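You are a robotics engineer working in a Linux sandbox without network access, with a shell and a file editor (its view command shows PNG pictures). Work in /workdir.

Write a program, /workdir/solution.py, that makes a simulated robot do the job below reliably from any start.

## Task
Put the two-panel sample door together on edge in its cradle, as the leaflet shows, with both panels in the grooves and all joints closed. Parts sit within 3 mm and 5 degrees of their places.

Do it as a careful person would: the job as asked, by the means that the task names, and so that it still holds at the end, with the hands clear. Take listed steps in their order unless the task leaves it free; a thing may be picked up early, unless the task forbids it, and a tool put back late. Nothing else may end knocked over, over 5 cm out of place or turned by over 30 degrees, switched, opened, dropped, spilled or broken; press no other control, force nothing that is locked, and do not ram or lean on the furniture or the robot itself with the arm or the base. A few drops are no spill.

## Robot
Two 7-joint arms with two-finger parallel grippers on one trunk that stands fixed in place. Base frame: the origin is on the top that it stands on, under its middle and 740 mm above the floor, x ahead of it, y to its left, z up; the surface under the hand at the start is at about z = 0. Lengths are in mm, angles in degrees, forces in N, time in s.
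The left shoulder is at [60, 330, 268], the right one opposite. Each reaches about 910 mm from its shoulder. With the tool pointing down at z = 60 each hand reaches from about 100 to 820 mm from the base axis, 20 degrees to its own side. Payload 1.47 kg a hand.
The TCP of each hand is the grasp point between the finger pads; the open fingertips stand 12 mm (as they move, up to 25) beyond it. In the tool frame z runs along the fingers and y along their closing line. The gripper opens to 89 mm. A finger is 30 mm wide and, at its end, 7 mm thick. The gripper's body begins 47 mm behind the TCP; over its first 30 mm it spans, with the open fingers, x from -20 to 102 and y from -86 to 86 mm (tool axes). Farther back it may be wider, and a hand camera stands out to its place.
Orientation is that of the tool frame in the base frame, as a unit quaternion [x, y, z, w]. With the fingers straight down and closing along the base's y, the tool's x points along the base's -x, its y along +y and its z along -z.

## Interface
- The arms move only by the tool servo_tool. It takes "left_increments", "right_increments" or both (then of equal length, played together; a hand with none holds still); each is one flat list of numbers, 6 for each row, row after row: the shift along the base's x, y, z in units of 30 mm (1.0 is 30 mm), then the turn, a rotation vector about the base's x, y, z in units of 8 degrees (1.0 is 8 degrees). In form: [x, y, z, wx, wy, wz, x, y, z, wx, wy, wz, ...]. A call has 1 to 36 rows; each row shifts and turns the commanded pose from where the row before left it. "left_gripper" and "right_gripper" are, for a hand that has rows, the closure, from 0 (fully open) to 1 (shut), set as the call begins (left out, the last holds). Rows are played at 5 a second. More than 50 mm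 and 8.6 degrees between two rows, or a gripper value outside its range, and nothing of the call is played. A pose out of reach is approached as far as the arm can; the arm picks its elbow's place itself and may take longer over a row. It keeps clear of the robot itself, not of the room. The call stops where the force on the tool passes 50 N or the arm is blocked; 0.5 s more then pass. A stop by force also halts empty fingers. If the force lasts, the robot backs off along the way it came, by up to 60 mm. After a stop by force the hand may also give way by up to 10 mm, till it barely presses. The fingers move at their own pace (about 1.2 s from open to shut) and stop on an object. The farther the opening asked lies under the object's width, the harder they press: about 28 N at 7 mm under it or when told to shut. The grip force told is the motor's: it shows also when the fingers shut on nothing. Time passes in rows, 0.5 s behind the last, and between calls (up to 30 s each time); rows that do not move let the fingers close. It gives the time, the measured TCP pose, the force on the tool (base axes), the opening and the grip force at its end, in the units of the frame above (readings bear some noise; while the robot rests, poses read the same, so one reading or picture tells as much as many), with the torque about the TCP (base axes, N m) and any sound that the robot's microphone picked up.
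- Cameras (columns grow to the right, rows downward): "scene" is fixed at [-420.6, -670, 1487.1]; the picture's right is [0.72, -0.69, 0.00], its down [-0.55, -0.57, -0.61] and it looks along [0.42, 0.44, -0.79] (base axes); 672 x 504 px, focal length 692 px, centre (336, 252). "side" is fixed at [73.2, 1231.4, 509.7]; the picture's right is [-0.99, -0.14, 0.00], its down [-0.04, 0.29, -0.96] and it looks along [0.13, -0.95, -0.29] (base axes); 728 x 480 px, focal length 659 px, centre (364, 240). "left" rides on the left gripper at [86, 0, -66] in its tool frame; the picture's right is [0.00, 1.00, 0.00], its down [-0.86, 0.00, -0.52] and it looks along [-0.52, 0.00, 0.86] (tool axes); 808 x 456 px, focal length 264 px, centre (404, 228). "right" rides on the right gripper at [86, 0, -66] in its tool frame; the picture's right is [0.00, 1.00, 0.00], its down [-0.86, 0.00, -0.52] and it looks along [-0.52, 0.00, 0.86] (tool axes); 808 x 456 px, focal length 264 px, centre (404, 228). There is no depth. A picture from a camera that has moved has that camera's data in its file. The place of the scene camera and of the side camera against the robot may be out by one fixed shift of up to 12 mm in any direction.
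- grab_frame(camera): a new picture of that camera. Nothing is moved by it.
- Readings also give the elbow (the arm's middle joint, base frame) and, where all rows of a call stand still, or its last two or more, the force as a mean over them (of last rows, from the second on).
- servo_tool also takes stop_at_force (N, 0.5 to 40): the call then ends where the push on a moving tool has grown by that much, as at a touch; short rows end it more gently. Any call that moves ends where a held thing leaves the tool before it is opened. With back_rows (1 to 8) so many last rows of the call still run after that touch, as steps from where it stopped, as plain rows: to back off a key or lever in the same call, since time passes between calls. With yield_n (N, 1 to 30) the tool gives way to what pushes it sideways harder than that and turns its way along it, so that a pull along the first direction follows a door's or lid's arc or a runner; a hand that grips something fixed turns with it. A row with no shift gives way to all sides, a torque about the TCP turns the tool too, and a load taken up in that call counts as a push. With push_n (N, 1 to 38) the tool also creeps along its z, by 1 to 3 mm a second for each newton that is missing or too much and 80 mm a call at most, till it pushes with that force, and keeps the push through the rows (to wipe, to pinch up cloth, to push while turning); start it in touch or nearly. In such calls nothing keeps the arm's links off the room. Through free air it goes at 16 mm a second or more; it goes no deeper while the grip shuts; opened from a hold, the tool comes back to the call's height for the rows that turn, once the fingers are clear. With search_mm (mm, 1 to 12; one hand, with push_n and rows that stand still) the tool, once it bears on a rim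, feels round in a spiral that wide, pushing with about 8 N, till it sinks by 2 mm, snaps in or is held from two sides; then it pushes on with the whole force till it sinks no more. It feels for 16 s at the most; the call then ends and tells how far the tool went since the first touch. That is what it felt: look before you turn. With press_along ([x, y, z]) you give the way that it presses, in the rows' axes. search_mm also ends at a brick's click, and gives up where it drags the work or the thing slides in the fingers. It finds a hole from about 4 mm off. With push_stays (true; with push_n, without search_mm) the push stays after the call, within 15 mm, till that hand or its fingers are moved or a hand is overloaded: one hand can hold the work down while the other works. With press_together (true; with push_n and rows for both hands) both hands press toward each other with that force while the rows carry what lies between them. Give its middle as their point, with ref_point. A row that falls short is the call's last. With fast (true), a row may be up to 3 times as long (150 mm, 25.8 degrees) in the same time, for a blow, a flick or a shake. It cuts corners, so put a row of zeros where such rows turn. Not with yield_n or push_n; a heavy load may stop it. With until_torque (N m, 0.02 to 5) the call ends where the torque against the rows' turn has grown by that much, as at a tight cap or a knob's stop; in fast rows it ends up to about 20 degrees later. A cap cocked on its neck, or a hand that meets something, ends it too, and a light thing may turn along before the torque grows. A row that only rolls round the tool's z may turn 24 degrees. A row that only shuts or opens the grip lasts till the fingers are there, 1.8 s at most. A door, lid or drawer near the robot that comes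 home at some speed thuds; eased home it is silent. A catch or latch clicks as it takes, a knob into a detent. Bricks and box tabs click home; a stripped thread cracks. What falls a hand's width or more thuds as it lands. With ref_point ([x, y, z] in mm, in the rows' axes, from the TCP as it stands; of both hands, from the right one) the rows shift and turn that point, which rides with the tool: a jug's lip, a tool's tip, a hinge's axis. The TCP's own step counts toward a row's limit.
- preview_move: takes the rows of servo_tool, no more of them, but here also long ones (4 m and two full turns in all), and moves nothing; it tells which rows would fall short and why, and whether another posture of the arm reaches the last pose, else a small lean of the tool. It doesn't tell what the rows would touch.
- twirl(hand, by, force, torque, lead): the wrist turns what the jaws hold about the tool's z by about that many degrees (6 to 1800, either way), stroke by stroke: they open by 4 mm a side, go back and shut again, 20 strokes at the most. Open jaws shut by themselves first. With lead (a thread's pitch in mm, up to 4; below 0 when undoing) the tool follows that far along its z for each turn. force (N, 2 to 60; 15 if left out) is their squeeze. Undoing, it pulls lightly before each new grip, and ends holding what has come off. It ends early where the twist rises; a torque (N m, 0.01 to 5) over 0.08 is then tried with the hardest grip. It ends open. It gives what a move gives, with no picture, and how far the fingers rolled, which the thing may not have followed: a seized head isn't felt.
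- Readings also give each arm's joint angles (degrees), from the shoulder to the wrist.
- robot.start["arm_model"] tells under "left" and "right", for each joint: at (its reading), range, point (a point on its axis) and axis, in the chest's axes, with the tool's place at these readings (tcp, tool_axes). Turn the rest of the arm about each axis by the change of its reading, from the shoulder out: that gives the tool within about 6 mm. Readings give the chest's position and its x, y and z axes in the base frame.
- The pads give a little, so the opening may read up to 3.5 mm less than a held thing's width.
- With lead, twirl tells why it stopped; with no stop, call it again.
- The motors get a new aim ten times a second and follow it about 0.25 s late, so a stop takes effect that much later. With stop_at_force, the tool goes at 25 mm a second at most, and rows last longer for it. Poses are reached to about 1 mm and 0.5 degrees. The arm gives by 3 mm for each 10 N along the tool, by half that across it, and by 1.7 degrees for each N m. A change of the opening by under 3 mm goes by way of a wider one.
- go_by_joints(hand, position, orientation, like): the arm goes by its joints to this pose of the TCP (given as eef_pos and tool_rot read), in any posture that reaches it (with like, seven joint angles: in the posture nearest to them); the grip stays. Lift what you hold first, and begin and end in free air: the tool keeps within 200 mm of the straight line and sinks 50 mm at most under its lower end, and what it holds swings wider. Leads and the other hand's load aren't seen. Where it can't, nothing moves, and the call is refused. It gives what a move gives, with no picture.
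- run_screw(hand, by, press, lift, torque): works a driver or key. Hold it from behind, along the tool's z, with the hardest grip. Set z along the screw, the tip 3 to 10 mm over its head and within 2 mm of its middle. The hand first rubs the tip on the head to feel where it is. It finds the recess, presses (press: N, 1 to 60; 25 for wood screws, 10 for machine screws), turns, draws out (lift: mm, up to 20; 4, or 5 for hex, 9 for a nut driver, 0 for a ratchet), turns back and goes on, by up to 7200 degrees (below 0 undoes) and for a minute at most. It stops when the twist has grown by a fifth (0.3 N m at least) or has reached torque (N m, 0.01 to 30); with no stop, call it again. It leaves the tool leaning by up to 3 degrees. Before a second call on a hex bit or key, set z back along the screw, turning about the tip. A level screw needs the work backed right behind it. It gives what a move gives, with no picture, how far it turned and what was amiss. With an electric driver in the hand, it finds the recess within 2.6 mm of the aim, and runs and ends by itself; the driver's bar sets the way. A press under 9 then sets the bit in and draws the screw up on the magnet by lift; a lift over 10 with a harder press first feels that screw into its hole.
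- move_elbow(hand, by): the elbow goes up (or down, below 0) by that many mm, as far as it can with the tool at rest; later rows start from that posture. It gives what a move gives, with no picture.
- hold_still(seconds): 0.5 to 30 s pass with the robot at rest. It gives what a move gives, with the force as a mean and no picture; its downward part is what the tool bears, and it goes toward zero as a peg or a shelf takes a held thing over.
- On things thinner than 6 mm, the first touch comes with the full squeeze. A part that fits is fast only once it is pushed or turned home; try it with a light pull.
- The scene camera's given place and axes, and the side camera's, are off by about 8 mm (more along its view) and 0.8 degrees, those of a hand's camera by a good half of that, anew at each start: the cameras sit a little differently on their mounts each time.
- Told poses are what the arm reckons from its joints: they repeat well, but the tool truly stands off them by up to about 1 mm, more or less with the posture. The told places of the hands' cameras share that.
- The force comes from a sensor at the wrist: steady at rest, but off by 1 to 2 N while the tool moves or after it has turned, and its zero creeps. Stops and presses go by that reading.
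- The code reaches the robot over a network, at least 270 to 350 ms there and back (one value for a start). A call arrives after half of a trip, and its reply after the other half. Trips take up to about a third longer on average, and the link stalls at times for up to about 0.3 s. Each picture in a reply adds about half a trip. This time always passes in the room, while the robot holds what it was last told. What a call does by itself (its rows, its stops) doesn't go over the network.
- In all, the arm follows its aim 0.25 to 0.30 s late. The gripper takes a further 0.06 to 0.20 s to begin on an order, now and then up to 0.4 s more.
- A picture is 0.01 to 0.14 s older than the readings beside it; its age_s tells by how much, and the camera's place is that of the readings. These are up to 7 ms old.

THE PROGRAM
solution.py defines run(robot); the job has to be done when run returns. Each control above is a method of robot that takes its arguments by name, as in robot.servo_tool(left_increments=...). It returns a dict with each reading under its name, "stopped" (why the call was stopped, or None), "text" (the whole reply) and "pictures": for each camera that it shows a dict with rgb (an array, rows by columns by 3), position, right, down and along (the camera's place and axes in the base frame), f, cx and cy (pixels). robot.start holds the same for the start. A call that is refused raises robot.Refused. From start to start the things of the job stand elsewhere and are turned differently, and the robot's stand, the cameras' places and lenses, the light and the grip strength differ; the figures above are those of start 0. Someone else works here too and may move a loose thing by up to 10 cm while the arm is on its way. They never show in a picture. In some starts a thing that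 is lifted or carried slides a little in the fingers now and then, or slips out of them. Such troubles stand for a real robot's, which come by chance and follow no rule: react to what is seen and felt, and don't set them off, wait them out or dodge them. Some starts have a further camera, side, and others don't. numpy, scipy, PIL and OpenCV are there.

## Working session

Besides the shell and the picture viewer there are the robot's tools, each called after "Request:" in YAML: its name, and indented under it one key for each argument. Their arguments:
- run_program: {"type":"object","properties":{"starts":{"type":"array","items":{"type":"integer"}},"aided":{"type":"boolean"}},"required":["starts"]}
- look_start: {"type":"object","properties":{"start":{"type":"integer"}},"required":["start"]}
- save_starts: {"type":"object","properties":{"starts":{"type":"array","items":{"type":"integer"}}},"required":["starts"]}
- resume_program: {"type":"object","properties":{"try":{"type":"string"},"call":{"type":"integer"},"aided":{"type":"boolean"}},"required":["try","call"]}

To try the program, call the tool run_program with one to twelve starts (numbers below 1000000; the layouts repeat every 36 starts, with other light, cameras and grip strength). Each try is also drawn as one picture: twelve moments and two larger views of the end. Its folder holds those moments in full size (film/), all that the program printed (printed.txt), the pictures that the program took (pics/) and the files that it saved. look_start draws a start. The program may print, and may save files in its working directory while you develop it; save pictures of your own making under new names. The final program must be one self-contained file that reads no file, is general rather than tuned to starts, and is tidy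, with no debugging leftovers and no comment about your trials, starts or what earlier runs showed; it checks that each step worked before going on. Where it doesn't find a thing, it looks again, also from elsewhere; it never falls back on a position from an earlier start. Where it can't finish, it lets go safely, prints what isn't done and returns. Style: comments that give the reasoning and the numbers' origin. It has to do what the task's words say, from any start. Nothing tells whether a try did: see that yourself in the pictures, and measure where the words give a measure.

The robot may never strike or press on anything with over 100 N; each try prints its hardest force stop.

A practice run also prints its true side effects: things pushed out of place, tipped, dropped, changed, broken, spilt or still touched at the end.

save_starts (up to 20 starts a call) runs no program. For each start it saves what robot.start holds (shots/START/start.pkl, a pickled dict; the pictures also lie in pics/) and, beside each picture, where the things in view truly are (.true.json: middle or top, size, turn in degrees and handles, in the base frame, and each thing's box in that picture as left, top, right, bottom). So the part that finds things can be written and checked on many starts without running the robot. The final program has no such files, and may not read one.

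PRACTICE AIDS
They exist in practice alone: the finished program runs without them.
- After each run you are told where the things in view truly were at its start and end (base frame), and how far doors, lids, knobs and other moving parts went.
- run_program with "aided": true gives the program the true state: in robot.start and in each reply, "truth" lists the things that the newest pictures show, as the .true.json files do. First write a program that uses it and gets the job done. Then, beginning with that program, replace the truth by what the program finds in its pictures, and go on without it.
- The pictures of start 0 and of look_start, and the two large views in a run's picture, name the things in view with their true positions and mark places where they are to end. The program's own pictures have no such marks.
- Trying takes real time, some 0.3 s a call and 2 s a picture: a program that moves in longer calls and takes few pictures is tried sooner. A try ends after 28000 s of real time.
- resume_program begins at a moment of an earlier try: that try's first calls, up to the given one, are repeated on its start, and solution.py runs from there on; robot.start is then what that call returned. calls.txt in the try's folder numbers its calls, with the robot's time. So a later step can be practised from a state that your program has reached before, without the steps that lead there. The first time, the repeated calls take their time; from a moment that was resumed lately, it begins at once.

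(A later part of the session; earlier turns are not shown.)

```bash
cd /workdir && cat src/2_vision.py | head -330
```

```text
# ----------------------------------------------------------------------------------------------
# Vision. Straight edges are matched between pictures into lines in space, the known shapes are
# tried along these lines, and the best tries are fitted to the edges to a fraction of a pixel.
# ----------------------------------------------------------------------------------------------

# Spreads (three shifts, three turns) that the fits allow. The first two are the robot's own
# figures for a camera's mount and for the tool's true place against the told one.
MOUNT_SPREAD = np.array([4, 4, 6, 0.5, 0.5, 0.5])
VIEW_SPREAD = np.array([0.6, 0.6, 0.6, 0.1, 0.1, 0.1])
LOOSE = np.array([30, 30, 30, 20, 20, 20.0])
SNUG = np.array([1, 1, 1, 0.3, 0.3, 0.3])
UPRIGHT = np.array([30, 30, 0.02, 0.01, 0.01, 20])
CLEAR_SHARE = 0.66      # of a shape's edges; a false pose doesn't show as many


def told_pose(picture):
    axes = Rotation.from_matrix(np.c_[picture["right"], picture["down"], picture["along"]])
    return pose(picture["position"], axes.as_matrix())


class Camera:
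    """A hand's camera: its told place in the tool frame and the error of that place."""

    def __init__(self, picture, tool):
        self.mount = inverse(tool) @ told_pose(picture)
        self.error, self.table_warmth = np.zeros(6), 0

    def tool_pose(self, eye, target, roll):
        """The tool's pose for a look at the target, which then shows 8 degrees above the
        picture's middle, away from the fingers."""
        along = unit(target - eye)
        right = unit(np.cross(along, EX + 0.01 * EY))
        axes = np.c_[right, np.cross(along, right), along] @ turn(EZ, roll) @ turn(EX, -8)
        return pose(eye, axes) @ inverse(self.mount)

    def takes_in(self, tool, points):
        """Which points lie well inside the picture, and above the fingertips in it."""
        x, y, z = carry(inverse(tool @ self.mount), points).T
        past_fingers = (y < 0.1 * z) | (np.abs(x) > 0.6 * z + y)
        return (np.abs(x) < 1.35 * z) & (y > -0.75 * z) & past_fingers


class View:
    """One picture with its camera's pose. robot_balls mark what the robot itself covers."""

    def __init__(self, camera, picture, robot_balls):
        self.camera, self.told, self.tweak = camera, told_pose(picture), np.zeros(6)
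        self.focal, self.centre = picture["f"], np.array([picture["cx"], picture["cy"]]) - 0.5
        self.rgb = np.ascontiguousarray(picture["rgb"], np.uint8)
        self.size = np.array(self.rgb.shape[1::-1])
        self.robot_balls = robot_balls

    @property
    def pose(self):
        return self.told @ nudge(self.camera.error + self.tweak)

    @property
    def eye(self):
        return self.pose[:3, 3]

    def rays(self, pixels):
        flat = (pixels - self.centre) / self.focal
        return unit(np.concatenate([flat, np.ones_like(flat[..., :1])], -1)) @ self.pose[:3, :3].T

    def project(self, points):
        """Pixels of points; those behind the camera land far outside the picture."""
        where = self.pose
        local = (points - where[:3, 3]) @ where[:3, :3]
        return self.centre + self.focal * local[..., :2] / np.maximum(local[..., 2:], 1e-3)

    def cells(self, pixels):
        """Array indices of pixels. Those outside fall on the rim, where nothing counts as seen."""
        whole = (pixels + 0.5).clip(0, self.size - 1).astype(int)
        return whole[..., 1], whole[..., 0]

    @cached_property
    def clear_to(self):
        """For each pixel, how far its ray goes before it meets the robot."""
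        coarse = np.stack(np.meshgrid(*[np.arange(1.5, n, 4) for n in self.size]), -1)
        rays, clear = self.rays(coarse), np.full(coarse.shape[:2], FAR, np.uint16)
        for offset, radius in zip(self.robot_balls[:, :3] - self.eye, self.robot_balls[:, 3] + 2):
            if length(offset) > radius + 15:        # not the balls round this very camera
                covered = rays @ offset > np.sqrt(offset @ offset - radius ** 2)
                clear[covered] = np.minimum(clear[covered], length(offset) - radius)
        clear = cv2.morphologyEx(clear, cv2.MORPH_OPEN, np.ones((3, 3)))
        clear = cv2.resize(clear, self.size.tolist(), interpolation=cv2.INTER_NEAREST)
        return np.pad(clear[3:-3, 3:-3], 3)

    def sight(self, points):
        """The cells in which points in space lie, and whether they are in view there."""
        cells = self.cells(self.project(points))
        return cells, length(points - self.eye) < self.clear_to[cells]

    @cached_property
    def warmth(self):
        """Red against blue, which tells the kit from the blue table in light and shade alike."""
        red, _, blue = cv2.split(cv2.blur(self.rgb, (3, 3)).astype(np.float32))
        return (red - blue) / (red + blue + 10)

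    def tint(self, cells):
        """How much warmer than the table some cells are. Wood is by 0.17 to 0.38, primer and
        paper by 0.12 to 0.24. Overexposed, they burn out to white, which so passes for either."""
        return np.where(self.rgb[cells][..., 0] > 250, 0.2,
                        self.warmth[cells] - self.camera.table_warmth)

    @cached_property
    def nearness(self):
        """For eight directions of an edge, how near each pixel is to such an edge (0 to 255)."""
        smooth = cv2.GaussianBlur(self.rgb, (0, 0), 0.7)
        rows, columns = np.nonzero(cv2.Canny(smooth, 40, 90, L2gradient=True))
        slope = (cv2.Sobel(smooth, cv2.CV_32F, 0, 1) - 1j * cv2.Sobel(smooth, cv2.CV_32F, 1, 0))
        double_angle = np.angle((slope[rows, columns] ** 2).sum(1), deg=True)
        maps = []
        for direction in range(0, 360, 45):
            alike = np.abs(wrap(double_angle - direction)) < 45
            canvas = np.ones(self.rgb.shape[:2], np.uint8)
            canvas[rows[alike], columns[alike]] = 0
            maps.append(255 * np.exp(-(cv2.distanceTransform(canvas, cv2.DIST_L2, 3) / 2.2) ** 2))
        return np.array(maps, np.uint8)

    @cached_property
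    def strokes(self):
        """End pixels of the straight edges in brightness and in colour."""
        channels = self.rgb[..., 1], (self.warmth * 250 + 110).clip(0, 255).astype(np.uint8)
        found = [cv2.createLineSegmentDetector().detect(c.copy())[0] for c in channels]
        ends = np.concatenate([f for f in found if f is not None] + [np.zeros((0, 1, 4))])
        ends = ends.reshape(-1, 2, 2)
        clear = self.clear_to[self.cells(ends.mean(1))] > self.eye[2] - 50
        return ends[clear & (length(ends[:, 1] - ends[:, 0]) > 18)]

    def edginess(self, points, tangents):
        """How well edges through points in space show here (0 to 1), and which are in view."""
        pixels = self.project(points)
        way = self.project(points + tangents) - pixels
        direction = np.round(np.arctan2(way[..., 1], way[..., 0]) * 8 / np.pi).astype(int) % 8
        cells = self.cells(pixels)
        in_view = length(points - self.eye) < self.clear_to[cells]
        return self.nearness[(direction, *cells)] / 255, in_view

    def unhidden(self, points, bodies):
        """Which of some points are in view and hidden by none of the bodies."""
        shows = self.sight(points)[1]
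        for body in bodies:
            local = carry(inverse(body.pose), np.r_[self.eye[None], points[shows]])
            shows[shows] = ~body.shape.hides(local[0], local[1:])
        return shows

    def visible(self, body, bodies):
        """Indices of the body's edge points that nothing known hides."""
        lifted = body.shape.points + 0.2 * body.shape.outward
        shows = self.unhidden(carry(body.pose, lifted), dict.fromkeys([body, *bodies]))
        if body.shape is PANEL:     # its facets are all of one grey: the outline counts most
            inner = PANEL.hides(eye := (inverse(body.pose) @ self.pose)[:3, 3], 2 * lifted - eye)
            shows &= ~inner | (np.arange(len(shows)) % 4 == 0)
        return np.flatnonzero(shows)

    def crossings(self, body, index, reach):
        """Look across the body's edges for the picture's, up to `reach` pixels to each side.

        Returns, for each point and each half pixel of that way, the exact offset and the slope
        of the edge there (0 for none), and the directions looked in.
        """
        points = carry(body.pose, body.shape.points[index])
        pixels = self.project(points)
        way = unit(self.project(points + body.shape.tangents[index] @ body.pose[:3, :3].T) - pixels)
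        across, steps = way[:, ::-1] * (1, -1), np.arange(-reach - 1, reach + 1.1, 0.5)
        profile = 0
        for aside in (-1, 0, 1):
            spots = (pixels + aside * way)[:, None] + steps[:, None] * across[:, None]
            profile = profile + cv2.remap(self.rgb, spots.astype(np.float32), None,
                                          cv2.INTER_CUBIC, borderMode=cv2.BORDER_REPLICATE) / 3
        # Slopes count against the brightness there, so that edges in the shade weigh as much.
        profile *= 200 / (profile.mean((1, 2), keepdims=True) + 20)
        slope = length(profile[:, 2:] - profile[:, :-2])
        before, here, after = slope[:, :-2], slope[:, 1:-1], slope[:, 2:]
        offsets = steps[2:-2] + (before - after) / np.minimum(before - 2 * here + after, -1e-6) / 4
        peaks = (here > before) & (here >= after)
        return offsets * peaks, here * peaks, across

    def offsets(self, body, index, reach):
        """Offsets to the likeliest edges, their weights and the directions looked in."""
        offsets, slopes, across = self.crossings(body, index, reach)
        best = np.arange(len(index)), (slopes * np.exp(-2 * (offsets / reach) ** 2)).argmax(1)
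        weights = ((slopes[best] - 10) / 25).clip(0, 1)     # grain stays under 10
        return offsets[best], weights, across

    def rates(self, body, index, across):
        """By how many pixels edge points move across for a nudge of the body, and of the view."""
        relative, points = inverse(self.pose) @ body.pose, body.shape.points[index]
        local = carry(relative, points)
        scale = self.focal / local[:, 2:]
        rate = scale * np.c_[across, -(across * local[:, :2]).sum(1) / local[:, 2]]
        own = rate @ relative[:3, :3]
        by_view = -np.c_[rate, np.radians(np.cross(local, rate))]
        return {body: np.c_[own, np.radians(np.cross(points, own))],
                self: by_view, self.camera: by_view}


def calibrate(views):
    """First estimate of the cameras' mounts: rays to the same spot in two pictures must meet."""
    sift, rays = cv2.SIFT_create(1500, contrastThreshold=0.02), []
    spots = [(view, *sift.detectAndCompute(cv2.cvtColor(view.rgb, cv2.COLOR_RGB2GRAY),
                                           np.uint8(view.clear_to == FAR))) for view in views]
    for (a, keys_a, looks_a), (b, keys_b, looks_b) in itertools.combinations(spots, 2):
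        if min(len(keys_a), len(keys_b)) > 1 and 60 < length(a.eye - b.eye) < 550:
            pairs = np.array([(keys_a[best.queryIdx].pt, keys_b[best.trainIdx].pt) for best, second
                              in cv2.BFMatcher().knnMatch(looks_a, looks_b, 2)
                              if best.distance < 0.8 * second.distance]).reshape(-1, 2, 2)
            rays.append((a, b, pairs - 0.25))       # SIFT's pixels are a quarter off
    cameras = list(dict.fromkeys(view.camera for view in views))

    def misses(errors):
        for camera, error in zip(cameras, errors.reshape(-1, 6)):
            camera.error = error * MOUNT_SPREAD
        pixels = [errors / 3]
        for a, b, pairs in rays:
            base, ray_b = unit(b.eye - a.eye), b.rays(pairs[:, 1])
            normal_a, normal_b = np.cross(base, a.rays(pairs[:, 0])), np.cross(base, ray_b)
            pixels.append(a.focal * (normal_a * ray_b).sum(1)
                          / np.hypot(length(normal_a), length(normal_b)))
        return np.concatenate(pixels)

    errors = np.zeros(6 * len(cameras))
    for tolerance in (3, 0.5):
        errors = least_squares(misses, errors, loss="cauchy", f_scale=tolerance, max_nfev=15).x
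    log("calibrated", (np.abs(misses(errors)) < 0.5).sum(), len(misses(errors)), *[c.error for c in cameras])  # DEV
    misses(errors)
    for camera in cameras:
        # The table is the bluest thing in view, whatever the camera's colour cast.
        camera.table_warmth = np.median([np.percentile(view.warmth, 15)
                                         for view in views if view.camera is camera])
    for view in views:
        del view.clear_to       # it was drawn for the uncorrected camera


def leap(mover, sights, spread, reach):
    """The nudge of a body or view that brings most points onto edges, of all within reach.

    Thin shadows and the lips of grooves lie a pixel or two apart and would trap a plain fit.
    """
    tables, rates = [np.zeros((1, 4 * reach + 3))], [np.zeros((1, 6))]
    for view, body, index in sights:
        _, slopes, across = view.crossings(body, index, reach)
        merits = np.pad(np.sqrt(((slopes - 10) / 70).clip(0, 1)), ((0, 0), (1, 1)))
        tables.append(cv2.filter2D(merits, -1, np.array([[0.1, 0.6, 1, 0.6, 0.1]])))
        tables[-1][:, [0, -1]] = 0
        rates.append(view.rates(body, index, across)[mover])
    table, rates = np.concatenate(tables), np.concatenate(rates)
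    # Line searches along the six axes and along random mixes that are scaled to show alike.
    normal = rates.T @ rates / len(rates) + np.diag(spread ** -2.0)
    ways = np.random.default_rng(0).multivariate_normal(np.zeros(6), inverse(normal), 24)
    ways = np.r_[np.eye(6), inverse(normal), ways]
    ways /= np.maximum(np.abs(rates @ ways.T).max(0), length(ways / spread))[:, None]
    steps = (np.arange(-reach, reach + 0.1, 0.5)[:, None, None] * ways).reshape(-1, 6)
    best, moves = np.zeros(6), 2 * (steps @ rates.T + reach) + 1.5
    for _ in range(6):
        cells = (moves + 2 * rates @ best).clip(0, 4 * reach + 2).astype(int)
        merits = table[np.arange(len(table)), cells].sum(1) - length((best + steps) / spread) ** 2
        best = best + steps[merits.argmax()]
    return best


def fit(views, spreads, bodies, reach=4, anchors=(), cameras=()):
    """Move bodies till their edges lie on the pictures', which may be `reach` pixels away.

    spreads: the bodies to move, each with how far it may be off, in its own axes.
    bodies: all that may hide them. anchors: bodies that stay, and so pin down the views, which
    may then shift a little. cameras: those whose mounts are fitted too.
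    Returns the spread that is left of each moved body.
    """
    def settle():
        for mover, slot in slots.items():
            if mover in origins:
                mover.pose = origins[mover] @ nudge(drift[slot])
            elif mover in cameras:
                mover.error = drift[slot]
            else:
                mover.tweak = drift[slot]

    loose_views = views if anchors or cameras else []
    movers = {**dict.fromkeys(cameras, MOUNT_SPREAD), **dict.fromkeys(loose_views, VIEW_SPREAD),
              **spreads}
    slots = {mover: np.arange(6) + 6 * i for i, mover in enumerate(movers)}
    prior = np.concatenate(list(movers.values())) ** -2.0
    origins = {body: body.pose for body in spreads}
    drift = np.concatenate([camera.error for camera in cameras]
                           + [view.tweak for view in loose_views] + [np.zeros(6 * len(spreads))])
    sights = [(view, body, index) for view in views for body in [*spreads, *anchors]
              if len(index := view.visible(body, bodies)) > 2]
    for mover in [*loose_views, *spreads]:
        own = [(view, body, index) for view, body, index in sights
               if body is mover or (view is mover and body in (anchors or spreads))]
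        drift[slots[mover]] += leap(mover, own, movers[mover], reach)
        settle()
    for near in (2, 1.5, 1.5, 1.5):     # Gauss-Newton steps
        normal, pull = np.diag(prior), -prior * drift
        for view, body, index in sights:
            offsets, weights, across = view.offsets(body, index, near)
            weights = weights / (1 + (3 * offsets / near) ** 2) ** 2
            rates = view.rates(body, index, across)
            jacobian = np.hstack([rates[mover] for mover in rates if mover in slots])
            slot = np.concatenate([slots[mover] for mover in rates if mover in slots])
            normal[np.ix_(slot, slot)] += jacobian.T @ (jacobian * weights[:, None])
            pull[slot] += jacobian.T @ (weights * offsets)
        drift += np.linalg.solve(normal, pull)
        settle()
    left = np.sqrt(np.diag(inverse(normal)))
    return {body: left[slots[body]] for body in spreads}


def support(views, body, bodies):
    """How many of the body's edge points show in the pictures, and how many should."""
    shown = expected = 0
    for view in views:
        index = view.visible(body, bodies)
        if len(index):
            offsets, weights, _ = view.offsets(body, index, 1.5)
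            shown += (np.minimum(4 * weights, 1) * np.exp(-(offsets / 0.9) ** 4)).sum()
            expected += len(index)
    return shown, expected


def lines_in_space(views):
    """End points of the straight edges on which three views or more agree, the best first."""
    found = []
    for view in views:
        ends, tries = view.rays(view.strokes), []
        normals = unit(np.cross(ends[:, 0], ends[:, 1]))
        for other in views:
            if not 40 < length(other.eye - view.eye) < 600:
```

```bash
cd /workdir && sed -n '331,600p' src/2_vision.py; cat src/6_grasp.py
```

```text
                continue
            # A stroke and its camera span a plane; two such planes cut in the edge itself.
            theirs = other.rays(other.strokes)
            planes = unit(np.cross(theirs[:, 0], theirs[:, 1]))
            depths = (planes @ (other.eye - view.eye)) / (ends @ planes.T + 1e-9)
            heights = view.eye[2] + depths * ends[..., 2:]
            i, j = np.nonzero(((heights > -3) & (heights < 350) & (depths > 60)).all(1)
                              & (np.abs(normals @ planes.T) < 0.985))
            lines = view.eye + depths[i, :, j][..., None] * ends[i]
            way = theirs[j, 1] - theirs[j, 0]
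            shares = np.einsum("nek,nk->ne", unit(lines - other.eye) - theirs[j, :1], way)
            shares = np.sort(shares, 1) / (way * way).sum(1, keepdims=True)
            overlap = np.ptp(shares.clip(0, 1), axis=1) / np.maximum(1, np.ptp(shares, axis=1))
            keep = (overlap > 0.4) & (np.abs(length(lines[:, 1] - lines[:, 0]) - 235) < 200)
            tries.append((i[keep], lines[keep]))
        if not tries:
            continue
        stroke, lines = map(np.concatenate, zip(*tries))
        points = np.linspace(lines[:, 0], lines[:, 1], 8, axis=1)
        tangents, merit = unit(lines[:, 1:] - lines[:, :1]), 0
        for other in views:
            shows, in_view = other.edginess(points, tangents)
            merit = merit + (shows * in_view).mean(1) ** 3 - 0.15 * in_view.mean(1)
        order = np.argsort(-merit)
        best = order[np.unique(stroke[order], return_index=True)[1]]
        found += [(merit[i], lines[i], view.eye) for i in best if merit[i] > 1.3]
    found.sort(key=lambda entry: -entry[0] * np.sqrt(length(entry[1][1] - entry[1][0])))
    rest, distinct = np.reshape([(*line, eye) for _, line, eye in found], (-1, 3, 3)), []
    while len(rest):
        # A better line accounts for every stroke that it runs along in that stroke's picture.
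        (a, b, _), rest = rest[0], rest[1:]
        distinct.append((a, b))
        eyes = rest[:, 2:]
        ends, ray_a, ray_b = unit(rest[:, :2] - eyes), unit(a - eyes), unit(b - eyes)
        aside = np.abs((ends * unit(np.cross(ray_a, ray_b))).sum(-1)).max(1)
        along = length(ends - (ray_a + ray_b) / 2) / length(ray_b - ray_a)
        rest = rest[(aside * views[0].focal > 2) | (along.max(1) > 0.9)]
    return np.reshape(distinct, (-1, 2, 3))


def coloured_like(views, shape, points):
    """For sets of points in space, the share of their sightings that has the shape's colour."""
    least, most = (0.08, 0.29) if shape in (PANEL, LEAFLET) else (0.13, 1)
    fitting = seen = 0
    for view in views:
        cells, in_view = view.sight(points)
        tint = view.tint(cells)
        fitting = fitting + (in_view & (tint > least) & (tint < most)).sum(-1)
        seen = seen + in_view.sum(-1)
    return fitting / np.maximum(seen, 2 * points.shape[-2])


def poses_along(shape, line):
    """Poses in which one of the shape's ridges runs along a line, in steps of about 7 mm."""
    def frame(ends):
        way = unit(ends[1] - ends[0])
        side = unit(np.cross(EZ + 1e-6 * EX, way))
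        return pose(ends[0], np.c_[way, side, np.cross(way, side)])

    rolls = np.arange(0, 360, 3 if shape is PANEL else 9)
    if shape in FIXTURES:
        level = np.c_[line[:, :2], [line[:, 2].mean()] * 2]
        line, rolls = level, rolls[:int(length(level - line).max() < 3)]
    found = [np.zeros((0, 4, 4))]
    for ridge in shape.ridges:
        whole, seen = length(ridge[1] - ridge[0]), length(line[1] - line[0])
        if 0.3 * whole < seen < whole + 10:
            slides = np.linspace(3, seen - whole - 3, int((whole - seen + 10) / 7) + 2)
            steps = pose(slides[:, None, None] * EX, turn(EX, rolls)).reshape(-1, 4, 4)
            found.append(frame(line) @ steps @ inverse(frame(ridge)))
    found = np.concatenate(found)
    if shape in FIXTURES:
        found = found[(np.abs(found[:, 2, 3]) < 7) & (found[:, 2, 2] > 0.99)]
        found[:, 2, 3] = 0
    return found


def likeness(views, shape, poses):
    """Quick scores of a stack of poses: the share of the sketch that lies on edges."""
    points, tangents, shows = shape.sketch
    points, tangents = carry(poses, points), tangents @ np.swapaxes(poses[:, :3, :3], 1, 2)
    shown = expected = 0
    for view in views:
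        cell = (4 * unit(view.eye - points) @ poses[:, :3, :3] + 4.5).astype(int) @ (81, 9, 1)
        edginess, in_view = view.edginess(points, tangents)
        in_view &= shows[cell, np.arange(points.shape[1])]
        shown, expected = shown + (edginess * in_view).sum(1), expected + in_view.sum(1)
    return shown / (expected + 20)


def sunk(body, bodies, depth):
    """Whether a body would reach that deep into the table or into another body."""
    def enters(a, b):
        local = carry(inverse(b.pose) @ a.pose, a.shape.probes)
        if b.shape in RAILS:        # grooves and mortises may well hold something
            local = local[np.abs(local[:, 1]) < HALF_WIDE - GROOVE_DEPTH - depth]
        elif b.shape is STILE:
            local = local[local[:, 2] < -depth]
        boxes = [(carry(inverse(frame), local), low, high) for frame, low, high in b.shape.boxes]
        return any(((points > low + depth) & (points < high - depth)).all(1).sum() > 1
                   for points, low, high in boxes)

    return body.points()[:, 2].min() < -depth - 1 or any(
        enters(body, other) or enters(other, body)
        or (other.shape is body.shape is PANEL and length(body.place - other.place) < 25)
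        for other in bodies if other is not body)


def afloat(body, bodies):
    """Whether a body would hang in the air, higher up than an unseen part could bear it."""
    points = body.points()
    borne = points[:, 2] < 50
    for other in bodies:
        borne |= other.shape.holds(carry(inverse(other.pose), points), 6)
    round_middle = (points[borne] - body.place) @ (turn(EZ, np.arange(0, 360, 20)) @ EX).T
    return round_middle.max(0, initial=-FAR).min() < -35


def best_along(views, line, shape, bodies):
    """Quick scores and poses of the best few tries of a shape along a line."""
    middle = line.mean(0)
    views = [view for view in views if view.sight(middle)[1]]
    views = sorted(views, key=lambda view: length(view.eye - middle))[:7]
    core = grid(*np.linspace(shape.low, shape.high, 5)[[1, 3]].T)
    if shape is LEAFLET:
        core = (shape.corners + shape.corners.mean(0)) / 2
    poses = poses_along(shape, line)
    poses = poses[(poses[:, 2, :3] @ shape.corners.T).min(1) + poses[:, 2, 3] > -6]
    poses = poses[coloured_like(views, shape, carry(poses, core)) > 0.65]
    for body in bodies:
        if length(body.points() - middle).min() < 200:
            poses = poses[~body.shape.holds(carry(inverse(body.pose) @ poses, core)).any(1)]
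    if not len(poses):
        return []
    scores = likeness(views, shape, poses)
    return [(scores[i], poses[i]) for i in np.argsort(-scores)[:4]]


def best_fit(views, shape, poses, bodies, spread, overlap=2.5):
    """Fit a shape from each of some poses; the body that explains most edges, if any does.

    A true pose shows 0.6 to 0.9 of its edges; the rack shows less while the panels in it
    aren't known, and so does the leaflet before a bright wall. A very good fit may overlap other
    bodies by more, since what falls against a thing also shifts it.
    """
    least = 0.3 if shape in (RACK, LEAFLET) else 0.5
    best, most = None, 15
    for where in poses:
        body = Body(shape, where)
        for reach in (5, 2):
            fit(views, {body: spread}, bodies, reach)
        shown, expected = support(views, body, bodies)
        body.share = shown / (expected + 1)
        if shown - least * expected > most and not sunk(
                body, bodies, 7 if body.share > CLEAR_SHARE else overlap):
            best, most = body, shown - least * expected
    return best


def distinct(shape, poses, count, by):
    """The first few of some poses that put the shape at least so far from one another."""
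    kept = []
    for where in poses:
        corners = carry(where @ np.array(shape.twins), grid(*zip(shape.low, shape.high)))
        if all(length(corners - other).max(1).min() > by for _, other in kept):
            kept.append((where, corners[0]))
            if len(kept) == count:
                break
    return [where for where, _ in kept]


def find(views, lines, shape, bodies, most=1):
    """Up to `most` bodies of a shape that aren't among the known ones, the surest first."""
    points = np.linspace(lines[:, 0], lines[:, 1], 5, axis=1)
    fresh, tries, found = coloured_like(views, shape, points) > 0.15, {}, []
    while len(found) < most:
        known = bodies + found
        for body in known:
            margin = 12 if body.shape is LEAFLET else 2
            fresh &= body.shape.holds(carry(inverse(body.pose), points), margin).mean(1) < 0.7
        for i in np.flatnonzero(fresh):
            if i not in tries and sum(bool(tries[j]) for j in tries if fresh[j]) < 40:
                tries[i] = best_along(views, lines[i], shape, known)
        ranked = sorted(itertools.chain(*tries.values()), key=lambda entry: -entry[0])
        poses = (where for _, where in ranked if not sunk(Body(shape, where), found, 4)
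                 and (shape in FIXTURES or not afloat(Body(shape, where), known)))
        body = best_fit(views, shape, distinct(shape, poses, 10, 6), known,
                        UPRIGHT if shape in FIXTURES else LOOSE)
        if body is None:
            break
        found.append(body)
    return found


def find_near(views, shape, guess, bodies, spread, pivot=(0, 0, 0)):
    """The body at about a guessed pose, or None. spread: how far it may be off, in its own
    axes, where it turns about the pivot."""
    random, pivot, pool = np.random.default_rng(0), pose(pivot), guess[None]
    for scale in (1, 0.4, 0.15):
        steps = pivot @ nudge(random.normal(size=(400, 6)) * spread * scale) @ inverse(pivot)
        pool = np.r_[pool, pool[np.arange(400) % len(pool)] @ steps]
        pool = pool[np.argsort(-likeness(views, shape, pool))]
        pool = np.array(distinct(shape, pool, 8, 2))
    return best_fit(views, shape, [guess, *pool[:3]], bodies, 3 * np.array(spread, float), 7)


def groove_signs(views, part, bodies):
    """Evidence for (above 0) or against a groove in each narrow side of a rail or stile.

    Across a plain side the brightness runs evenly, to 0.1 of itself; a groove breaks it by 0.4
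    to 1.4.
    """
    signs, frame = np.zeros(2), part.pose @ pose(axes=turn(EX, 90 * (part.shape is STILE)))
    for view, (i, side) in itertools.product(views, enumerate(both(HALF_WIDE + 0.3))):
        points = carry(frame, grid(np.linspace(-6, 6, 9), [side], np.linspace(-55, 55, 23)))
        lanes = view.unhidden(points, bodies).reshape(9, -1).all(0)
        pixels = view.project(points).reshape(9, -1, 2)
        (u, v), (du, dv) = unit(pixels[4, 12] - pixels[4, 10]), pixels[-1, 11] - pixels[0, 11]
        breadth = abs(u * dv - v * du)      # under 4 pixels, blur mixes the side with the rest
        if lanes.sum() > 7 and breadth > 4:
            profile = np.median(cv2.remap(view.rgb[..., 0], pixels[:, lanes].astype(np.float32),
                                          None, cv2.INTER_LINEAR), 1)
            uneven = np.ptp(profile - np.linspace(*profile[[0, -1]], 9)) / (profile.mean() + 1)
            GROOVE_LOG.append((i, breadth, uneven, profile, lanes.mean()))  # DEV
            signs[i] += lanes.mean() * min(1, breadth / 4 - 1) * np.log(uneven.clip(0.1, 1) / 0.26)
    return signs
# ----------------------------------------------------------------------------------------------
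# Grasps. A grasp is the tool's pose in the part's frame. One is picked that suits both where
# the part lies and where it has to go: a flat rail, say, is taken with the tool leaning by
# 45 degrees, and stands upright once the tool leans by 45 degrees the other way.
# ----------------------------------------------------------------------------------------------

LIFT = 70           # straight way up from a grasp, and down to one
ARRIVAL = 45        # how far above first contact the arm arrives with a part
LEAST_DIP = 0.45    # the tool points down by 27 degrees or more, or the wrist would meet the table
LEAST_GAP = 1.7     # between the fingers and other things, which are known to about 1
PAD = grid(np.linspace(-15, 15, 7), [0], np.linspace(-36, 0, 9))      # from the fingertip

GRASP = np.dtype([("pose", float, (4, 4)), ("width", float), ("cost", float), ("firm", bool),
                  ("least_dip", float), ("opening", float), ("gap", float)])
Transfer = namedtuple("Transfer", "cost hand grasp origin goal travel pick place tipping",
                      defaults=[()])
Stroke = namedtuple("Stroke", "opening joints")     # the fingers and the arm above a grasp


def grasps_across(size, axis):
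    """Tool poses and costs for gripping a box along an axis, with enough of the pads on it."""
    thin, _, long = np.eye(3)[np.argsort(size * (1, 1, 1.5))]       # a tenon counts as long
    across, on_faces = np.cross(axis, long), axis.max() > 0.99
    spots = [np.linspace(*both(0.85 * half), 11 if 30 < half < 100 else 19)
             for half in (max(long @ size, 25), max(np.abs(across) @ size, 10))]
    spots = grid(*spots, [0]) @ np.array([long, across, axis])
    axes = [np.c_[np.cross(side * axis, along), side * axis, along]
            for along in turn(axis, np.arange(0, 360, 15)) @ long for side in both(1)]
    at_tips = pose(spots[:, None], axes).reshape(-1, 4, 4)
    pads = carry(at_tips, PAD)
    touching = (np.abs(pads) < size).all(-1)
    middle = (pads * touching[..., None]).sum(1) / (touching.sum(1, keepdims=True) + 1e-9)
    costs = 2 * np.maximum(0, 0.7 - touching.mean(1)) + length(middle) / 70
    good = touching.mean(1) > min(0.18, touching.mean(1).max() / 3)
    if axis @ thin < 0.99:
        # The pads must bear on both lips of a groove, or on both edges, or the part rolls.
        needed = HALF_GROOVE if on_faces else abs(np.sign(axis) * size @ across)
        spare = np.minimum((pads @ across).max(1), -(pads @ across).min(1)) - needed
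        good &= spare > 3
        costs += np.maximum(0, 5 - spare) / 3
    return at_tips[good] @ pose(-fingertip(2 * np.abs(axis) @ size) * EZ), costs[good]


@cache
def grasps_of(shape):
    """All grasps of a shape, as a table.

    The firm ones close on opposite faces of its body. The others take a tenon, or opposite
    edges of a part that leans on something; they are only good for laying it down elsewhere.
    """
    thin, wide, long = np.eye(3)[np.argsort(shape.high)]
    boxes, found = shape.boxes, []
    least_dip = -0.01 if shape is PANEL else LEAST_DIP      # panels are held higher up
    axes = [thin, *(turn(long, np.arange(-45, 46, 15)) @ wide)]
    for (i, (_, low, high)), axis in itertools.product(enumerate(boxes), axes):
        width, on_faces = np.abs(axis) @ (high - low), axis.max() > 0.99
        if width < FULL_OPENING - 20:
            tools, costs = grasps_across((high - low) / 2, axis)
            tools = shifted(tools, (low + high) / 2)
            costs = costs + 2 * (i > 0) + 2 * (not on_faces)
            good = ((Room(boxes).gap(moved(tools, PALM_BALLS), table=-FAR) > 8)
                    & (Room(boxes[:i]).gap(moved(tools, finger_balls(width)), table=-FAR) > 2))
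            found += [(tool, width, cost, i == 0 and on_faces, least_dip, 0, 0)
                      for tool, cost in zip(tools[good], costs[good])]
    return np.rec.array(found, GRASP)


def is_square(grasp):
    """Whether a grasp closes on faces, and not on edges."""
    return np.abs(grasp[:3, 1]).max() > 0.99


def squared(grip):
    """A part's pose in the tool frame, once the pads have centred it and laid it flat."""
    axes = grip[:3, :3]
    normal = axes[:, np.abs(axes[1]).argmax()]
    if is_square(inverse(grip)):
        axes = Rotation.align_vectors(np.sign(normal[1]) * EY, normal)[0].as_matrix() @ axes
    return pose(grip[:3, 3] * (1, 0, 1), axes)


def raised(tools, by):
    """Tool poses lifted as straight up as the plane of their pads allows. A nearly level tool
    draws back as well, since it's only used where there's no room above."""
    closing, along = tools[..., :3, 1], tools[..., :3, 2]
    up = unit(EZ - closing * closing[..., 2:])
    return pose(by * unit(up - 2 * along * (along[..., 2:] > -LEAST_DIP))) @ tools


def finger_room(room, tools, width):
    """For grasp poses: the best opening to come and go with, and the least gap that it leaves."""
    table = -1      # its height is known better than any part's, and a light touch does no harm
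    plays = np.array([12, 7, 4])
    gaps = np.minimum(room.gap(moved(tools, hand_balls(width)), 10, table), plays[:, None] - 1)
    free = gaps[0] > 0
    for play, gap in zip(plays, gaps if free.any() else []):
        way = np.array([raised(tools[free], by) for by in (0, 15, 35, LIFT)])
        on_way = room.gap(moved(way, hand_balls(width + 2 * play)), 10, table).min(0)
        gap[free] = np.minimum(gap[free], on_way) + play / 50
    return width + 2 * plays[gaps.argmax(0)], gaps.max(0)


def with_room(room, where, grasps):
    """Those grasps of a part in a given pose that leave the hand room, each with its opening
    and gap, and their indices."""
    tools, grasps = where @ grasps.pose, grasps.copy()
    grasps.gap, dipped = 0, -tools[:, 2, 2] > grasps.least_dip
    for width in np.unique(grasps.width[dipped]):
        some = dipped & (grasps.width == width)
        grasps.opening[some], grasps.gap[some] = finger_room(room, tools[some], width)
    index = np.flatnonzero(grasps.gap > LEAST_GAP)
    return grasps[index], index


def plan_transfer(bench, part, origin, grasps, goal, travel):
    """The best way to take a part by one of its usable grasps from one pose to another, into
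    which it goes straight down by `travel`; None if no grasp suits both."""
    room, options = bench.room([part]), []
    for end in goal @ np.array(part.shape.twins):
        gives, index = with_room(room, end, grasps)
        costs = (gives.cost + 1.5 / np.minimum(gives.gap, grasps.gap[index])
                 + 4 + 2 * ((origin + end) @ gives.pose)[:, 2, 2]
                 + bench.setbacks * bench.random.random(len(index)) / 2)    # try something else
        best = {}       # for each direction of the tool, the best place on the part
        for i in np.argsort(costs):
            best.setdefault(gives.pose[i, :3, :3].tobytes(), i)
        options += [(costs[i], grasps[index[i]], end, gives.opening[i]) for i in best.values()]
    planners = {hand: hand.planner([PARKED], [part]) for hand in bench.hands}
    best, blocked = None, dict.fromkeys(bench.hands, 0)
    for cost, grasp, end, release in sorted(options, key=first):
        if best and cost + 0.5 > best.cost:
            break
        pick, place = origin @ grasp.pose, end @ grasp.pose
        arrival = shifted(place, (travel + ARRIVAL) * EZ)
        for hand, planner in planners.items():
            planner.tool_balls = hand_balls(grasp.opening)
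            take = blocked[hand] < 3 and planner.stroke([raised(pick, LIFT), pick])
            give = take and planner.stroke([arrival, place], take[1])
            if not give or (best and best.cost < cost + take[0] + give[0] + 0.1):
                continue
            reached = planner.path(PARKED, take[1], 18, bench.random)
            planner.tool_balls = np.r_[hand_balls(grasp.width),
                                       part_balls(part.shape, inverse(grasp.pose))]
            if reached and planner.path(take[1], give[1], 18, bench.random):
                best = Transfer(cost + take[0] + give[0], hand, grasp, origin, end, travel,
                                Stroke(grasp.opening, take[1]), Stroke(release, give[1]))
            else:
                log("    plan without path", hand.name, bool(reached))  # DEV
                blocked[hand] += 1
    return best


def lies_over(upper, lower):
    """Whether one body would be in the way if another were lifted."""
    for by in (4, 8, 12, 18, 25, 35, 50):
        relative = inverse(upper.pose) @ shifted(lower.pose, by * EZ)
        if (upper.shape.holds(carry(relative, lower.shape.points), -1.5).any()
                or lower.shape.holds(carry(inverse(relative), upper.shape.points), -1.5).any()):
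            return True
    return False
```

```bash
cd /workdir && cat src/3_arm.py
```

```text
# ----------------------------------------------------------------------------------------------
# The arms: kinematics, clearances and paths. The robot keeps clear of itself but not of the
# room, so every move is first checked here, with the arm as balls and the room as boxes.
# ----------------------------------------------------------------------------------------------

# Shoulder to elbow, elbow to wrist and wrist to TCP with all joints at zero (from arm_model).
UPPER_ARM, FOREARM, HAND = np.array([[52.5, 0, 293], [-77.5, 0, 342.5], [-76, 0, 246.8]])
FULL_OPENING = 89.0
PARKED = np.array([-75.0, -30, 0, 110, 0, 100, 0])      # hand high up, out on the arm's own side
JOINT_WEIGHTS = np.array([1, 1, 1, 1, 0.7, 0.7, 0.4])   # what a degree of each joint costs


def fingertip(opening):
    """How far the tips stand beyond the TCP: they swing on 55 mm links, from 12 up to 25."""
    return np.sqrt(55 ** 2 - (opening / 2 - 9.5) ** 2) - 30


def finger_balls(opening):
    """Rows of x, y, z and radius in the tool frame: 30 x 38 x 7 pads, their backs and links."""
    tip, inner = fingertip(opening), opening / 2
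    link = np.array([0, np.interp(opening, (0, 45, 89), (44, 65, 78)),
                     np.interp(opening, (0, 45, 89), (-41, -50, -65)), 11])
    knuckle = np.array([0, inner + 13, tip - 45, 13])
    balls = [(x, inner + 3.5, tip - z, 3.5) for x in np.linspace(-11.5, 11.5, 5)
             for z in np.linspace(3.5, 34.5, 6) if abs(x) > 11 or z < 10]
    balls += [(x, inner + y, tip, 0) for x in both(15) for y in (0, 6)]
    balls += [(0, inner + 7.5, tip - z, 7.5) for z in (18, 25, 32)]
    balls = np.array(balls + [knuckle, (knuckle + link) / 2, link])
    return np.r_[balls, balls * (1, -1, 1, 1)]


# The gripper's body, the box on its back, the camera on its strut and the wrist, as measured
# in pictures of one hand taken by the other.
PALM_BALLS = np.array(
    [(x, y, -56, 10) for x in both(11) for y in (-43, -22, 0, 22, 43)]
    + [(0, y, -72, 25) for y in (-30, 0, 30)] + [(0, y, -100, 34) for y in both(22)]
    + [(0, y, -132, 40) for y in both(13)] + [(0, 0, -z, 43) for z in (165, 200, 235, 268)]
    + [(-42, y, z, 18) for y in both(8) for z in (-89, -106)]
    + [(94, 0, -79, 26), (60, 0, -103, 15), (0, 46, -163, 14)], float)


def hand_balls(opening):
    return np.r_[finger_balls(opening), PALM_BALLS]


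def part_balls(shape, where=pose()):
    """Balls that fill a part, for the checks while it is carried."""
    radius = max(shape.high[0], 8)
    spans = [np.linspace(*both(half - radius), int(half / 12) + 2) for half in shape.high[1:]]
    centres = carry(where, grid([0], *spans))
    return np.c_[centres, np.full(len(centres), radius + 2)]


def moved(frames, balls):
    centres = carry(frames, balls[:, :3])
    return np.concatenate([centres, np.broadcast_to(balls[:, 3:], centres.shape[:-1] + (1,))], -1)


def ball_gap(balls, others):
    """Least gap between two sets of balls; either may be a stack of sets."""
    a, b = balls[..., :3], others[..., :3]
    square = (a * a).sum(-1)[..., None] + (b * b).sum(-1)[..., None, :]
    distance = np.sqrt(np.abs(square - 2 * a @ np.swapaxes(b, -1, -2)))
    return (distance - balls[..., 3:] - others[..., None, :, 3]).min((-1, -2))


# The mast between the arms: its foot, the plate on it and the pole that leans back.
MAST_BALLS = np.array([(-10, 0, 20, 56), (-10, 0, 70, 48), (50, 0, 108, 38), (-85, 0, 108, 55)]
                      + [(15 - z / 4, 0, z, 38) for z in range(100, 950, 50)], float)


class Room:
    """The table top and a list of boxes, each as (pose, low corner, high corner)."""

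    def __init__(self, boxes):
        self.boxes = [(inverse(where @ pose((low + high) / 2)), (high - low) / 2)
                      for where, low, high in boxes]

    def gap(self, balls, enough=60, table=0):
        """Least gap of a set of balls, or of each set in a stack, told up to `enough`.

        table: the height at which to reckon with the table's top.
        """
        centres, radii = balls[..., :3].reshape(-1, 3), balls[..., 3].ravel()
        gaps = np.minimum(centres[:, 2] - radii - table, enough)
        middle, size = (centres.max(0) + centres.min(0)) / 2, np.ptp(centres, axis=0) / 2
        for to_box, half in self.boxes:
            clear = np.abs(carry(to_box, middle[None])[0]) - half - np.abs(to_box[:3, :3]) @ size
            if clear.max() > enough + radii.max():
                continue
            beyond = np.abs(to_box[:3, :3] @ centres.T + to_box[:3, 3:]) - half[:, None]
            most = beyond.max(0)
            near = np.flatnonzero(most - radii < gaps)
            distance = length(np.maximum(beyond[:, near].T, 0)) + np.minimum(most[near], 0)
            gaps[near] = np.minimum(gaps[near], distance - radii[near])
        return gaps.reshape(balls.shape[:-1]).min(-1)


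class Arm:
    """Kinematics of one arm. Joint angles are as the robot reads them, singly or in stacks."""

    def __init__(self, model, chest):
        self.shoulder = np.add(chest, model["point"][0])
        self.limits = np.array(model["range"], float)
        # The rolling joints of the left arm count the other way round.
        self.signs = np.where(np.arange(7) % 2, 1, np.sign(model["axis"][0][2]))
        self.column = np.array([(*self.shoulder[:2], z, 66 if z == 0 else 52)
                                for z in range(0, 300, 40)], float)
        self.beaten = []        # postures on the latest paths, which may well serve again

    def _links(self, joints):
        """Each link's axes, and the places of elbow, wrist and TCP."""
        joints, links = joints * self.signs, [np.eye(3)]
        for i in range(7):
            links.append(links[-1] @ turn(EY if i % 2 else EZ, joints[..., i]))
        elbow = self.shoulder + links[3] @ UPPER_ARM
        wrist = elbow + links[4] @ FOREARM
        return links, elbow, wrist, wrist + links[6] @ HAND

    def tool(self, joints):
        links, _, _, tcp = self._links(joints)
        return pose(tcp, links[7] * (-1, -1, 1))

    def balls(self, joints):
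        """Balls round the upper arm, and round the rest. The housings bulge sideways."""
        links, elbow, wrist, _ = self._links(joints)
        upper = [(0, y, z, 56) for y in both(68) for z in (0, 60, 120)] + [(0, 0, 200, 62)]
        fore = [(x, y, z, 54) for y in both(52) for x, z in ((0, 0), (-70, 50))]
        fore += [(-77.5, 0, z, 54) for z in (120, 175, 230, 285)]
        hinge = [(0, y, 0, 46) for y in both(42)]
        return (moved(pose(self.shoulder, links[2]), np.array(upper, float)),
                np.concatenate([moved(pose(elbow, links[4]), np.array(fore, float)),
                                moved(pose(wrist, links[5]), np.array(hinge, float))], -2))

    def jacobian(self, joints):
        """The tool's shift (mm) and turn (degrees) for one degree of each joint."""
        links, elbow, wrist, tcp = self._links(joints)
        pivots = [self.shoulder] * 3 + [elbow, wrist, wrist, tcp]
        axes = np.stack([links[i][..., :, 1 if i % 2 == 0 else 2] for i in range(1, 8)], -2)
        levers = np.stack([tcp - pivot for pivot in pivots], -2)
        columns = np.concatenate([np.radians(np.cross(axes, levers)), axes], -1)
        return np.swapaxes(columns, -1, -2) * self.signs

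    def slack(self, joints):
        """Degrees to the nearest end of a joint's range; the elbow is straight at 23."""
        slack = np.minimum(joints - self.limits[:, 0], self.limits[:, 1] - joints).min(-1)
        return np.minimum(slack, joints[..., 3] - 35)

    def postures(self, target):
        """The postures that reach a tool pose, solved in closed form for each 4 degrees of
        the last joint: it fixes the wrist's place, whose distance gives the elbow's angle."""
        q7 = np.arange(-168.0, 169, 4)
        link6 = target[:3, :3] @ turn(EZ, 180 - q7)
        reach = target[:3, 3] - link6 @ HAND - self.shoulder
        upper, fore = length(UPPER_ARM), length(FOREARM)
        bend = (length(reach) ** 2 - upper ** 2 - fore ** 2) / (2 * upper * fore)
        straight = np.arccos(unit(UPPER_ARM) @ unit(FOREARM))
        q4 = np.degrees(np.arccos(bend.clip(-1, 1)) + straight)
        in4, in6 = turn(EY, -q4) @ UPPER_ARM + FOREARM, np.einsum("nij,ni->nj", link6, reach)
        lean = in4[:, 2] / np.hypot(in6[:, 0], in6[:, 2])
        found = []
        for side in both(1):
            q6 = np.degrees(side * np.arccos(lean.clip(-1, 1)) - np.arctan2(in6[:, 0], in6[:, 2]))
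            in5 = np.einsum("nij,nj->ni", turn(EY, q6), in6)
            q5 = np.degrees(np.arctan2(in4[:, 1], in4[:, 0]) - np.arctan2(in5[:, 1], in5[:, 0]))
            link3 = link6 @ turn(EY, -q6) @ turn(EZ, -q5) @ turn(EY, -q4)
            q1 = np.degrees(np.arctan2(link3[:, 1, 2], link3[:, 0, 2]))
            q2 = np.degrees(np.arccos(link3[:, 2, 2].clip(-1, 1)))
            q3 = np.degrees(np.arctan2(link3[:, 2, 1], -link3[:, 2, 0]))
            for shoulder in (np.c_[q1, q2, q3], np.c_[q1 + 180, -q2, q3 + 180]):
                found.append(np.c_[shoulder, q4, q5, q6, q7][np.maximum(abs(bend), abs(lean)) < 1])
        found = wrap(np.concatenate(found)) * self.signs
        return found[self.slack(found) > 5]

    def strain(self, joints):
        """How awkward postures are: near a joint's end or a singularity, with the elbow low,
        the forearm twisted or the arm turned backward."""
        scaled = self.jacobian(joints) / np.array([5, 5, 5, 1, 1, 1])[:, None]
        ease = np.linalg.svd(scaled, compute_uv=False)[..., -1]
        elbow_height = self._links(joints)[1][..., 2]
        return (np.maximum(0, 30 - self.slack(joints)) / 15 + np.maximum(0, 0.3 - ease) * 10
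                + np.maximum(0, 480 - elbow_height) / 150 + np.abs(joints[..., 4]) / 200
                + np.maximum(0, np.abs(joints[..., 0] + joints[..., 2]) - 105) / 25)

    def follow(self, joints, *targets):
        """The postures on the tool's straight ways to one target after another, or None if a
        joint's end is in the way.

        The least joint motion is taken at each step, as the robot's own servo does.
        """
        way = [joints]
        for start, target in zip([self.tool(joints), *targets], targets):
            steps = int(max(np.divide(apart(start, target), (15, 5)))) + 1
            for share in np.r_[np.arange(1, steps + 1) / steps, 1]:
                wanted = difference(self.tool(way[-1]), between(start, target, share))
                change = np.linalg.pinv(self.jacobian(way[-1])) @ wanted
                way.append(way[-1] + change)
                if np.abs(change).max() > 20 or self.slack(way[-1]) < 4:
                    return None
        return np.array(way)


def clear_route(costs, is_clear, tries):
    """The nodes of a route from node 0 to node 1, without needless stops, or None.

    Checking a leg takes time, so only the cheapest route's are checked; those that aren't clear
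    are struck out, and so on.
    """
    is_clear = cache(is_clear)
    for _ in range(tries):
        onward, route = dijkstra(costs, indices=1, return_predecessors=True)[1], [0]
        while onward[route[-1]] >= 0:
            route.append(onward[route[-1]])
        blocked = [(i, j) for i, j in zip(route, route[1:]) if not is_clear(i, j)]
        if not blocked:
            break
        for i, j in blocked:
            costs[i, j] = costs[j, i] = np.inf
    if blocked or route[-1] != 1:
        return None
    short = [0]
    while short[-1] != 1:
        short.append(next(j for j in route[::-1] if is_clear(short[-1], j)))
    return short


class Planner:
    """Clearances and paths of one arm that bears given balls, among given things."""

    def __init__(self, arm, tool_balls, room, robot_balls):
        self.arm, self.tool_balls, self.room, self.robot_balls = arm, tool_balls, room, robot_balls

    def arm_gap(self, joints):
        """Least gap of the links to anything, and of the hand to the robot."""
        upper, fore = self.arm.balls(joints)
        hand = moved(self.arm.tool(joints), self.tool_balls[self.tool_balls[:, 3] > 5])
        outer = np.concatenate([fore, hand], -2)
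        return np.min([self.room.gap(fore), ball_gap(hand, upper),
                       ball_gap(outer, np.r_[self.robot_balls, self.arm.column]),
                       ball_gap(upper, self.robot_balls), self.room.gap(upper) + 20], 0)

    def gap(self, joints):
        hand = moved(self.arm.tool(joints), self.tool_balls)
        return np.minimum(self.arm_gap(joints), self.room.gap(hand))

    def ranked_postures(self, target, near=None, margin=8):
        """Clear postures for a tool pose with their costs, the best first."""
        joints = self.arm.postures(target)
        if len(joints):
            gaps = self.arm_gap(joints)
            joints, gaps = joints[gaps > margin], gaps[gaps > margin]
        if not len(joints):
            return []
        costs = self.arm.strain(joints) + np.maximum(0, 45 - gaps) / 30
        if near is not None:
            costs = costs + length((joints - near) * JOINT_WEIGHTS) / 250
        return [(costs[i], joints[i]) for i in np.argsort(costs)]

    def stroke(self, tools, near=None):
        """Cost and first posture of a clear run straight from tool pose to tool pose, or None."""
        tried = []
        for cost, joints in self.ranked_postures(tools[-1], near):
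            if any(np.abs(joints - other).max() < 15 for other in tried):
                continue
            tried.append(joints)
            way = self.arm.follow(joints, *tools[-2::-1])
            gap = 0 if way is None else self.arm_gap(way).min()
            if gap > 8:
                return cost + self.arm.strain(way[-1]) / 2 + max(0, 35 - gap) / 15, way[-1]
            if len(tried) == 4:
                break
        return None

    def waypoints(self, ends, random):
        """Everyday postures about and above the way between two."""
        joints = ends[0] + (ends[1] - ends[0]) * random.uniform(-0.2, 1.2, (900, 1)).clip(0, 1)
        easing = (PARKED - joints) * random.random((900, 1)) * (0, 1, 1, 1, 1, 1, 0)
        easing[:, 0] = -easing[:, 2]        # joints 1 and 3 together give the arm's bearing
        joints += easing + random.normal(size=joints.shape) * random.uniform(3, 30, (900, 1))
        for end, some in zip(ends, (joints[:400:4], joints[1:400:4])):
            # Ways out of a tight place: the tool shifted without a turn, and the elbow swung.
            jacobian = self.arm.jacobian(end)
            some[:] = (end + random.normal(70 * EZ, 50, (100, 3)) @ np.linalg.pinv(jacobian).T[:3]
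                       + random.normal(0, 25, (100, 1)) * np.linalg.svd(jacobian)[2][-1])
        # Near a singularity, or with the tool upturned, go_by_joints may take another posture.
        tame = ((self.arm.slack(joints) > 10) & (np.abs(joints[:, 1]) < 50)
                & (np.abs(joints[:, 5]) > 25) & (self.arm.tool(joints)[:, 2, 2] < -0.4))
        rises = [self.arm.follow(end, shifted(self.arm.tool(end), by * EZ))
                 for end in ends for by in (40, 90, 160)]
        return ([rise[-1] for rise in rises if rise is not None]
                + [*self.arm.beaten[-50:], *joints[tame]])

    def path(self, start, goal, margin, random, stops=None):
        """Postures between which the joints may run evenly, or None. They are picked from the
        given stops, or else from random ones.

        The path keeps the margin, except near an end that is itself closer to something.
        """
        ends = np.array([start, goal])
        end_gaps = self.gap(ends)
        if end_gaps[1] < -8:        # more than the balls round a panel stand out
            return None
        # The gap has 75 degrees in which to grow, but any overlap must be over within 15.
        growth = margin / 75 + np.maximum(0, -end_gaps) / 15

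        def clear(a, b):
            way = np.linspace(a, b, int(np.abs(b - a).max() / 2.5) + 2)
            for some in (way[3::6], way):
                off = np.abs(some[:, None] - ends).max(-1)
                wanted = np.minimum(margin, (end_gaps - 2 + off * growth).min(-1))
                if len(some) and (self.gap(some) < wanted).any():
                    return False
            return True

        if clear(start, goal):
            return [start, goal]
        nodes = np.array([*ends, *(stops or self.waypoints(ends, random))])
        gaps = self.gap(nodes)
        kept = np.r_[0, 1, 2 + np.flatnonzero(gaps[2:] > margin + 2)[:400]]
        nodes, gaps = nodes[kept], gaps[kept]
        spots = np.c_[nodes * JOINT_WEIGHTS, self.arm.tool(nodes)[:, :3, 3] / 5]
        costs = length(spots[:, None] - spots) ** 1.5 * (150 - gaps[:, None] - gaps) + 1
        route = clear_route(costs, lambda i, j: clear(nodes[i], nodes[j]), 500 if stops else 120)
        if route is None:
            return None
        self.arm.beaten += list(nodes[route[1:-1]])
        return list(nodes[route])
```

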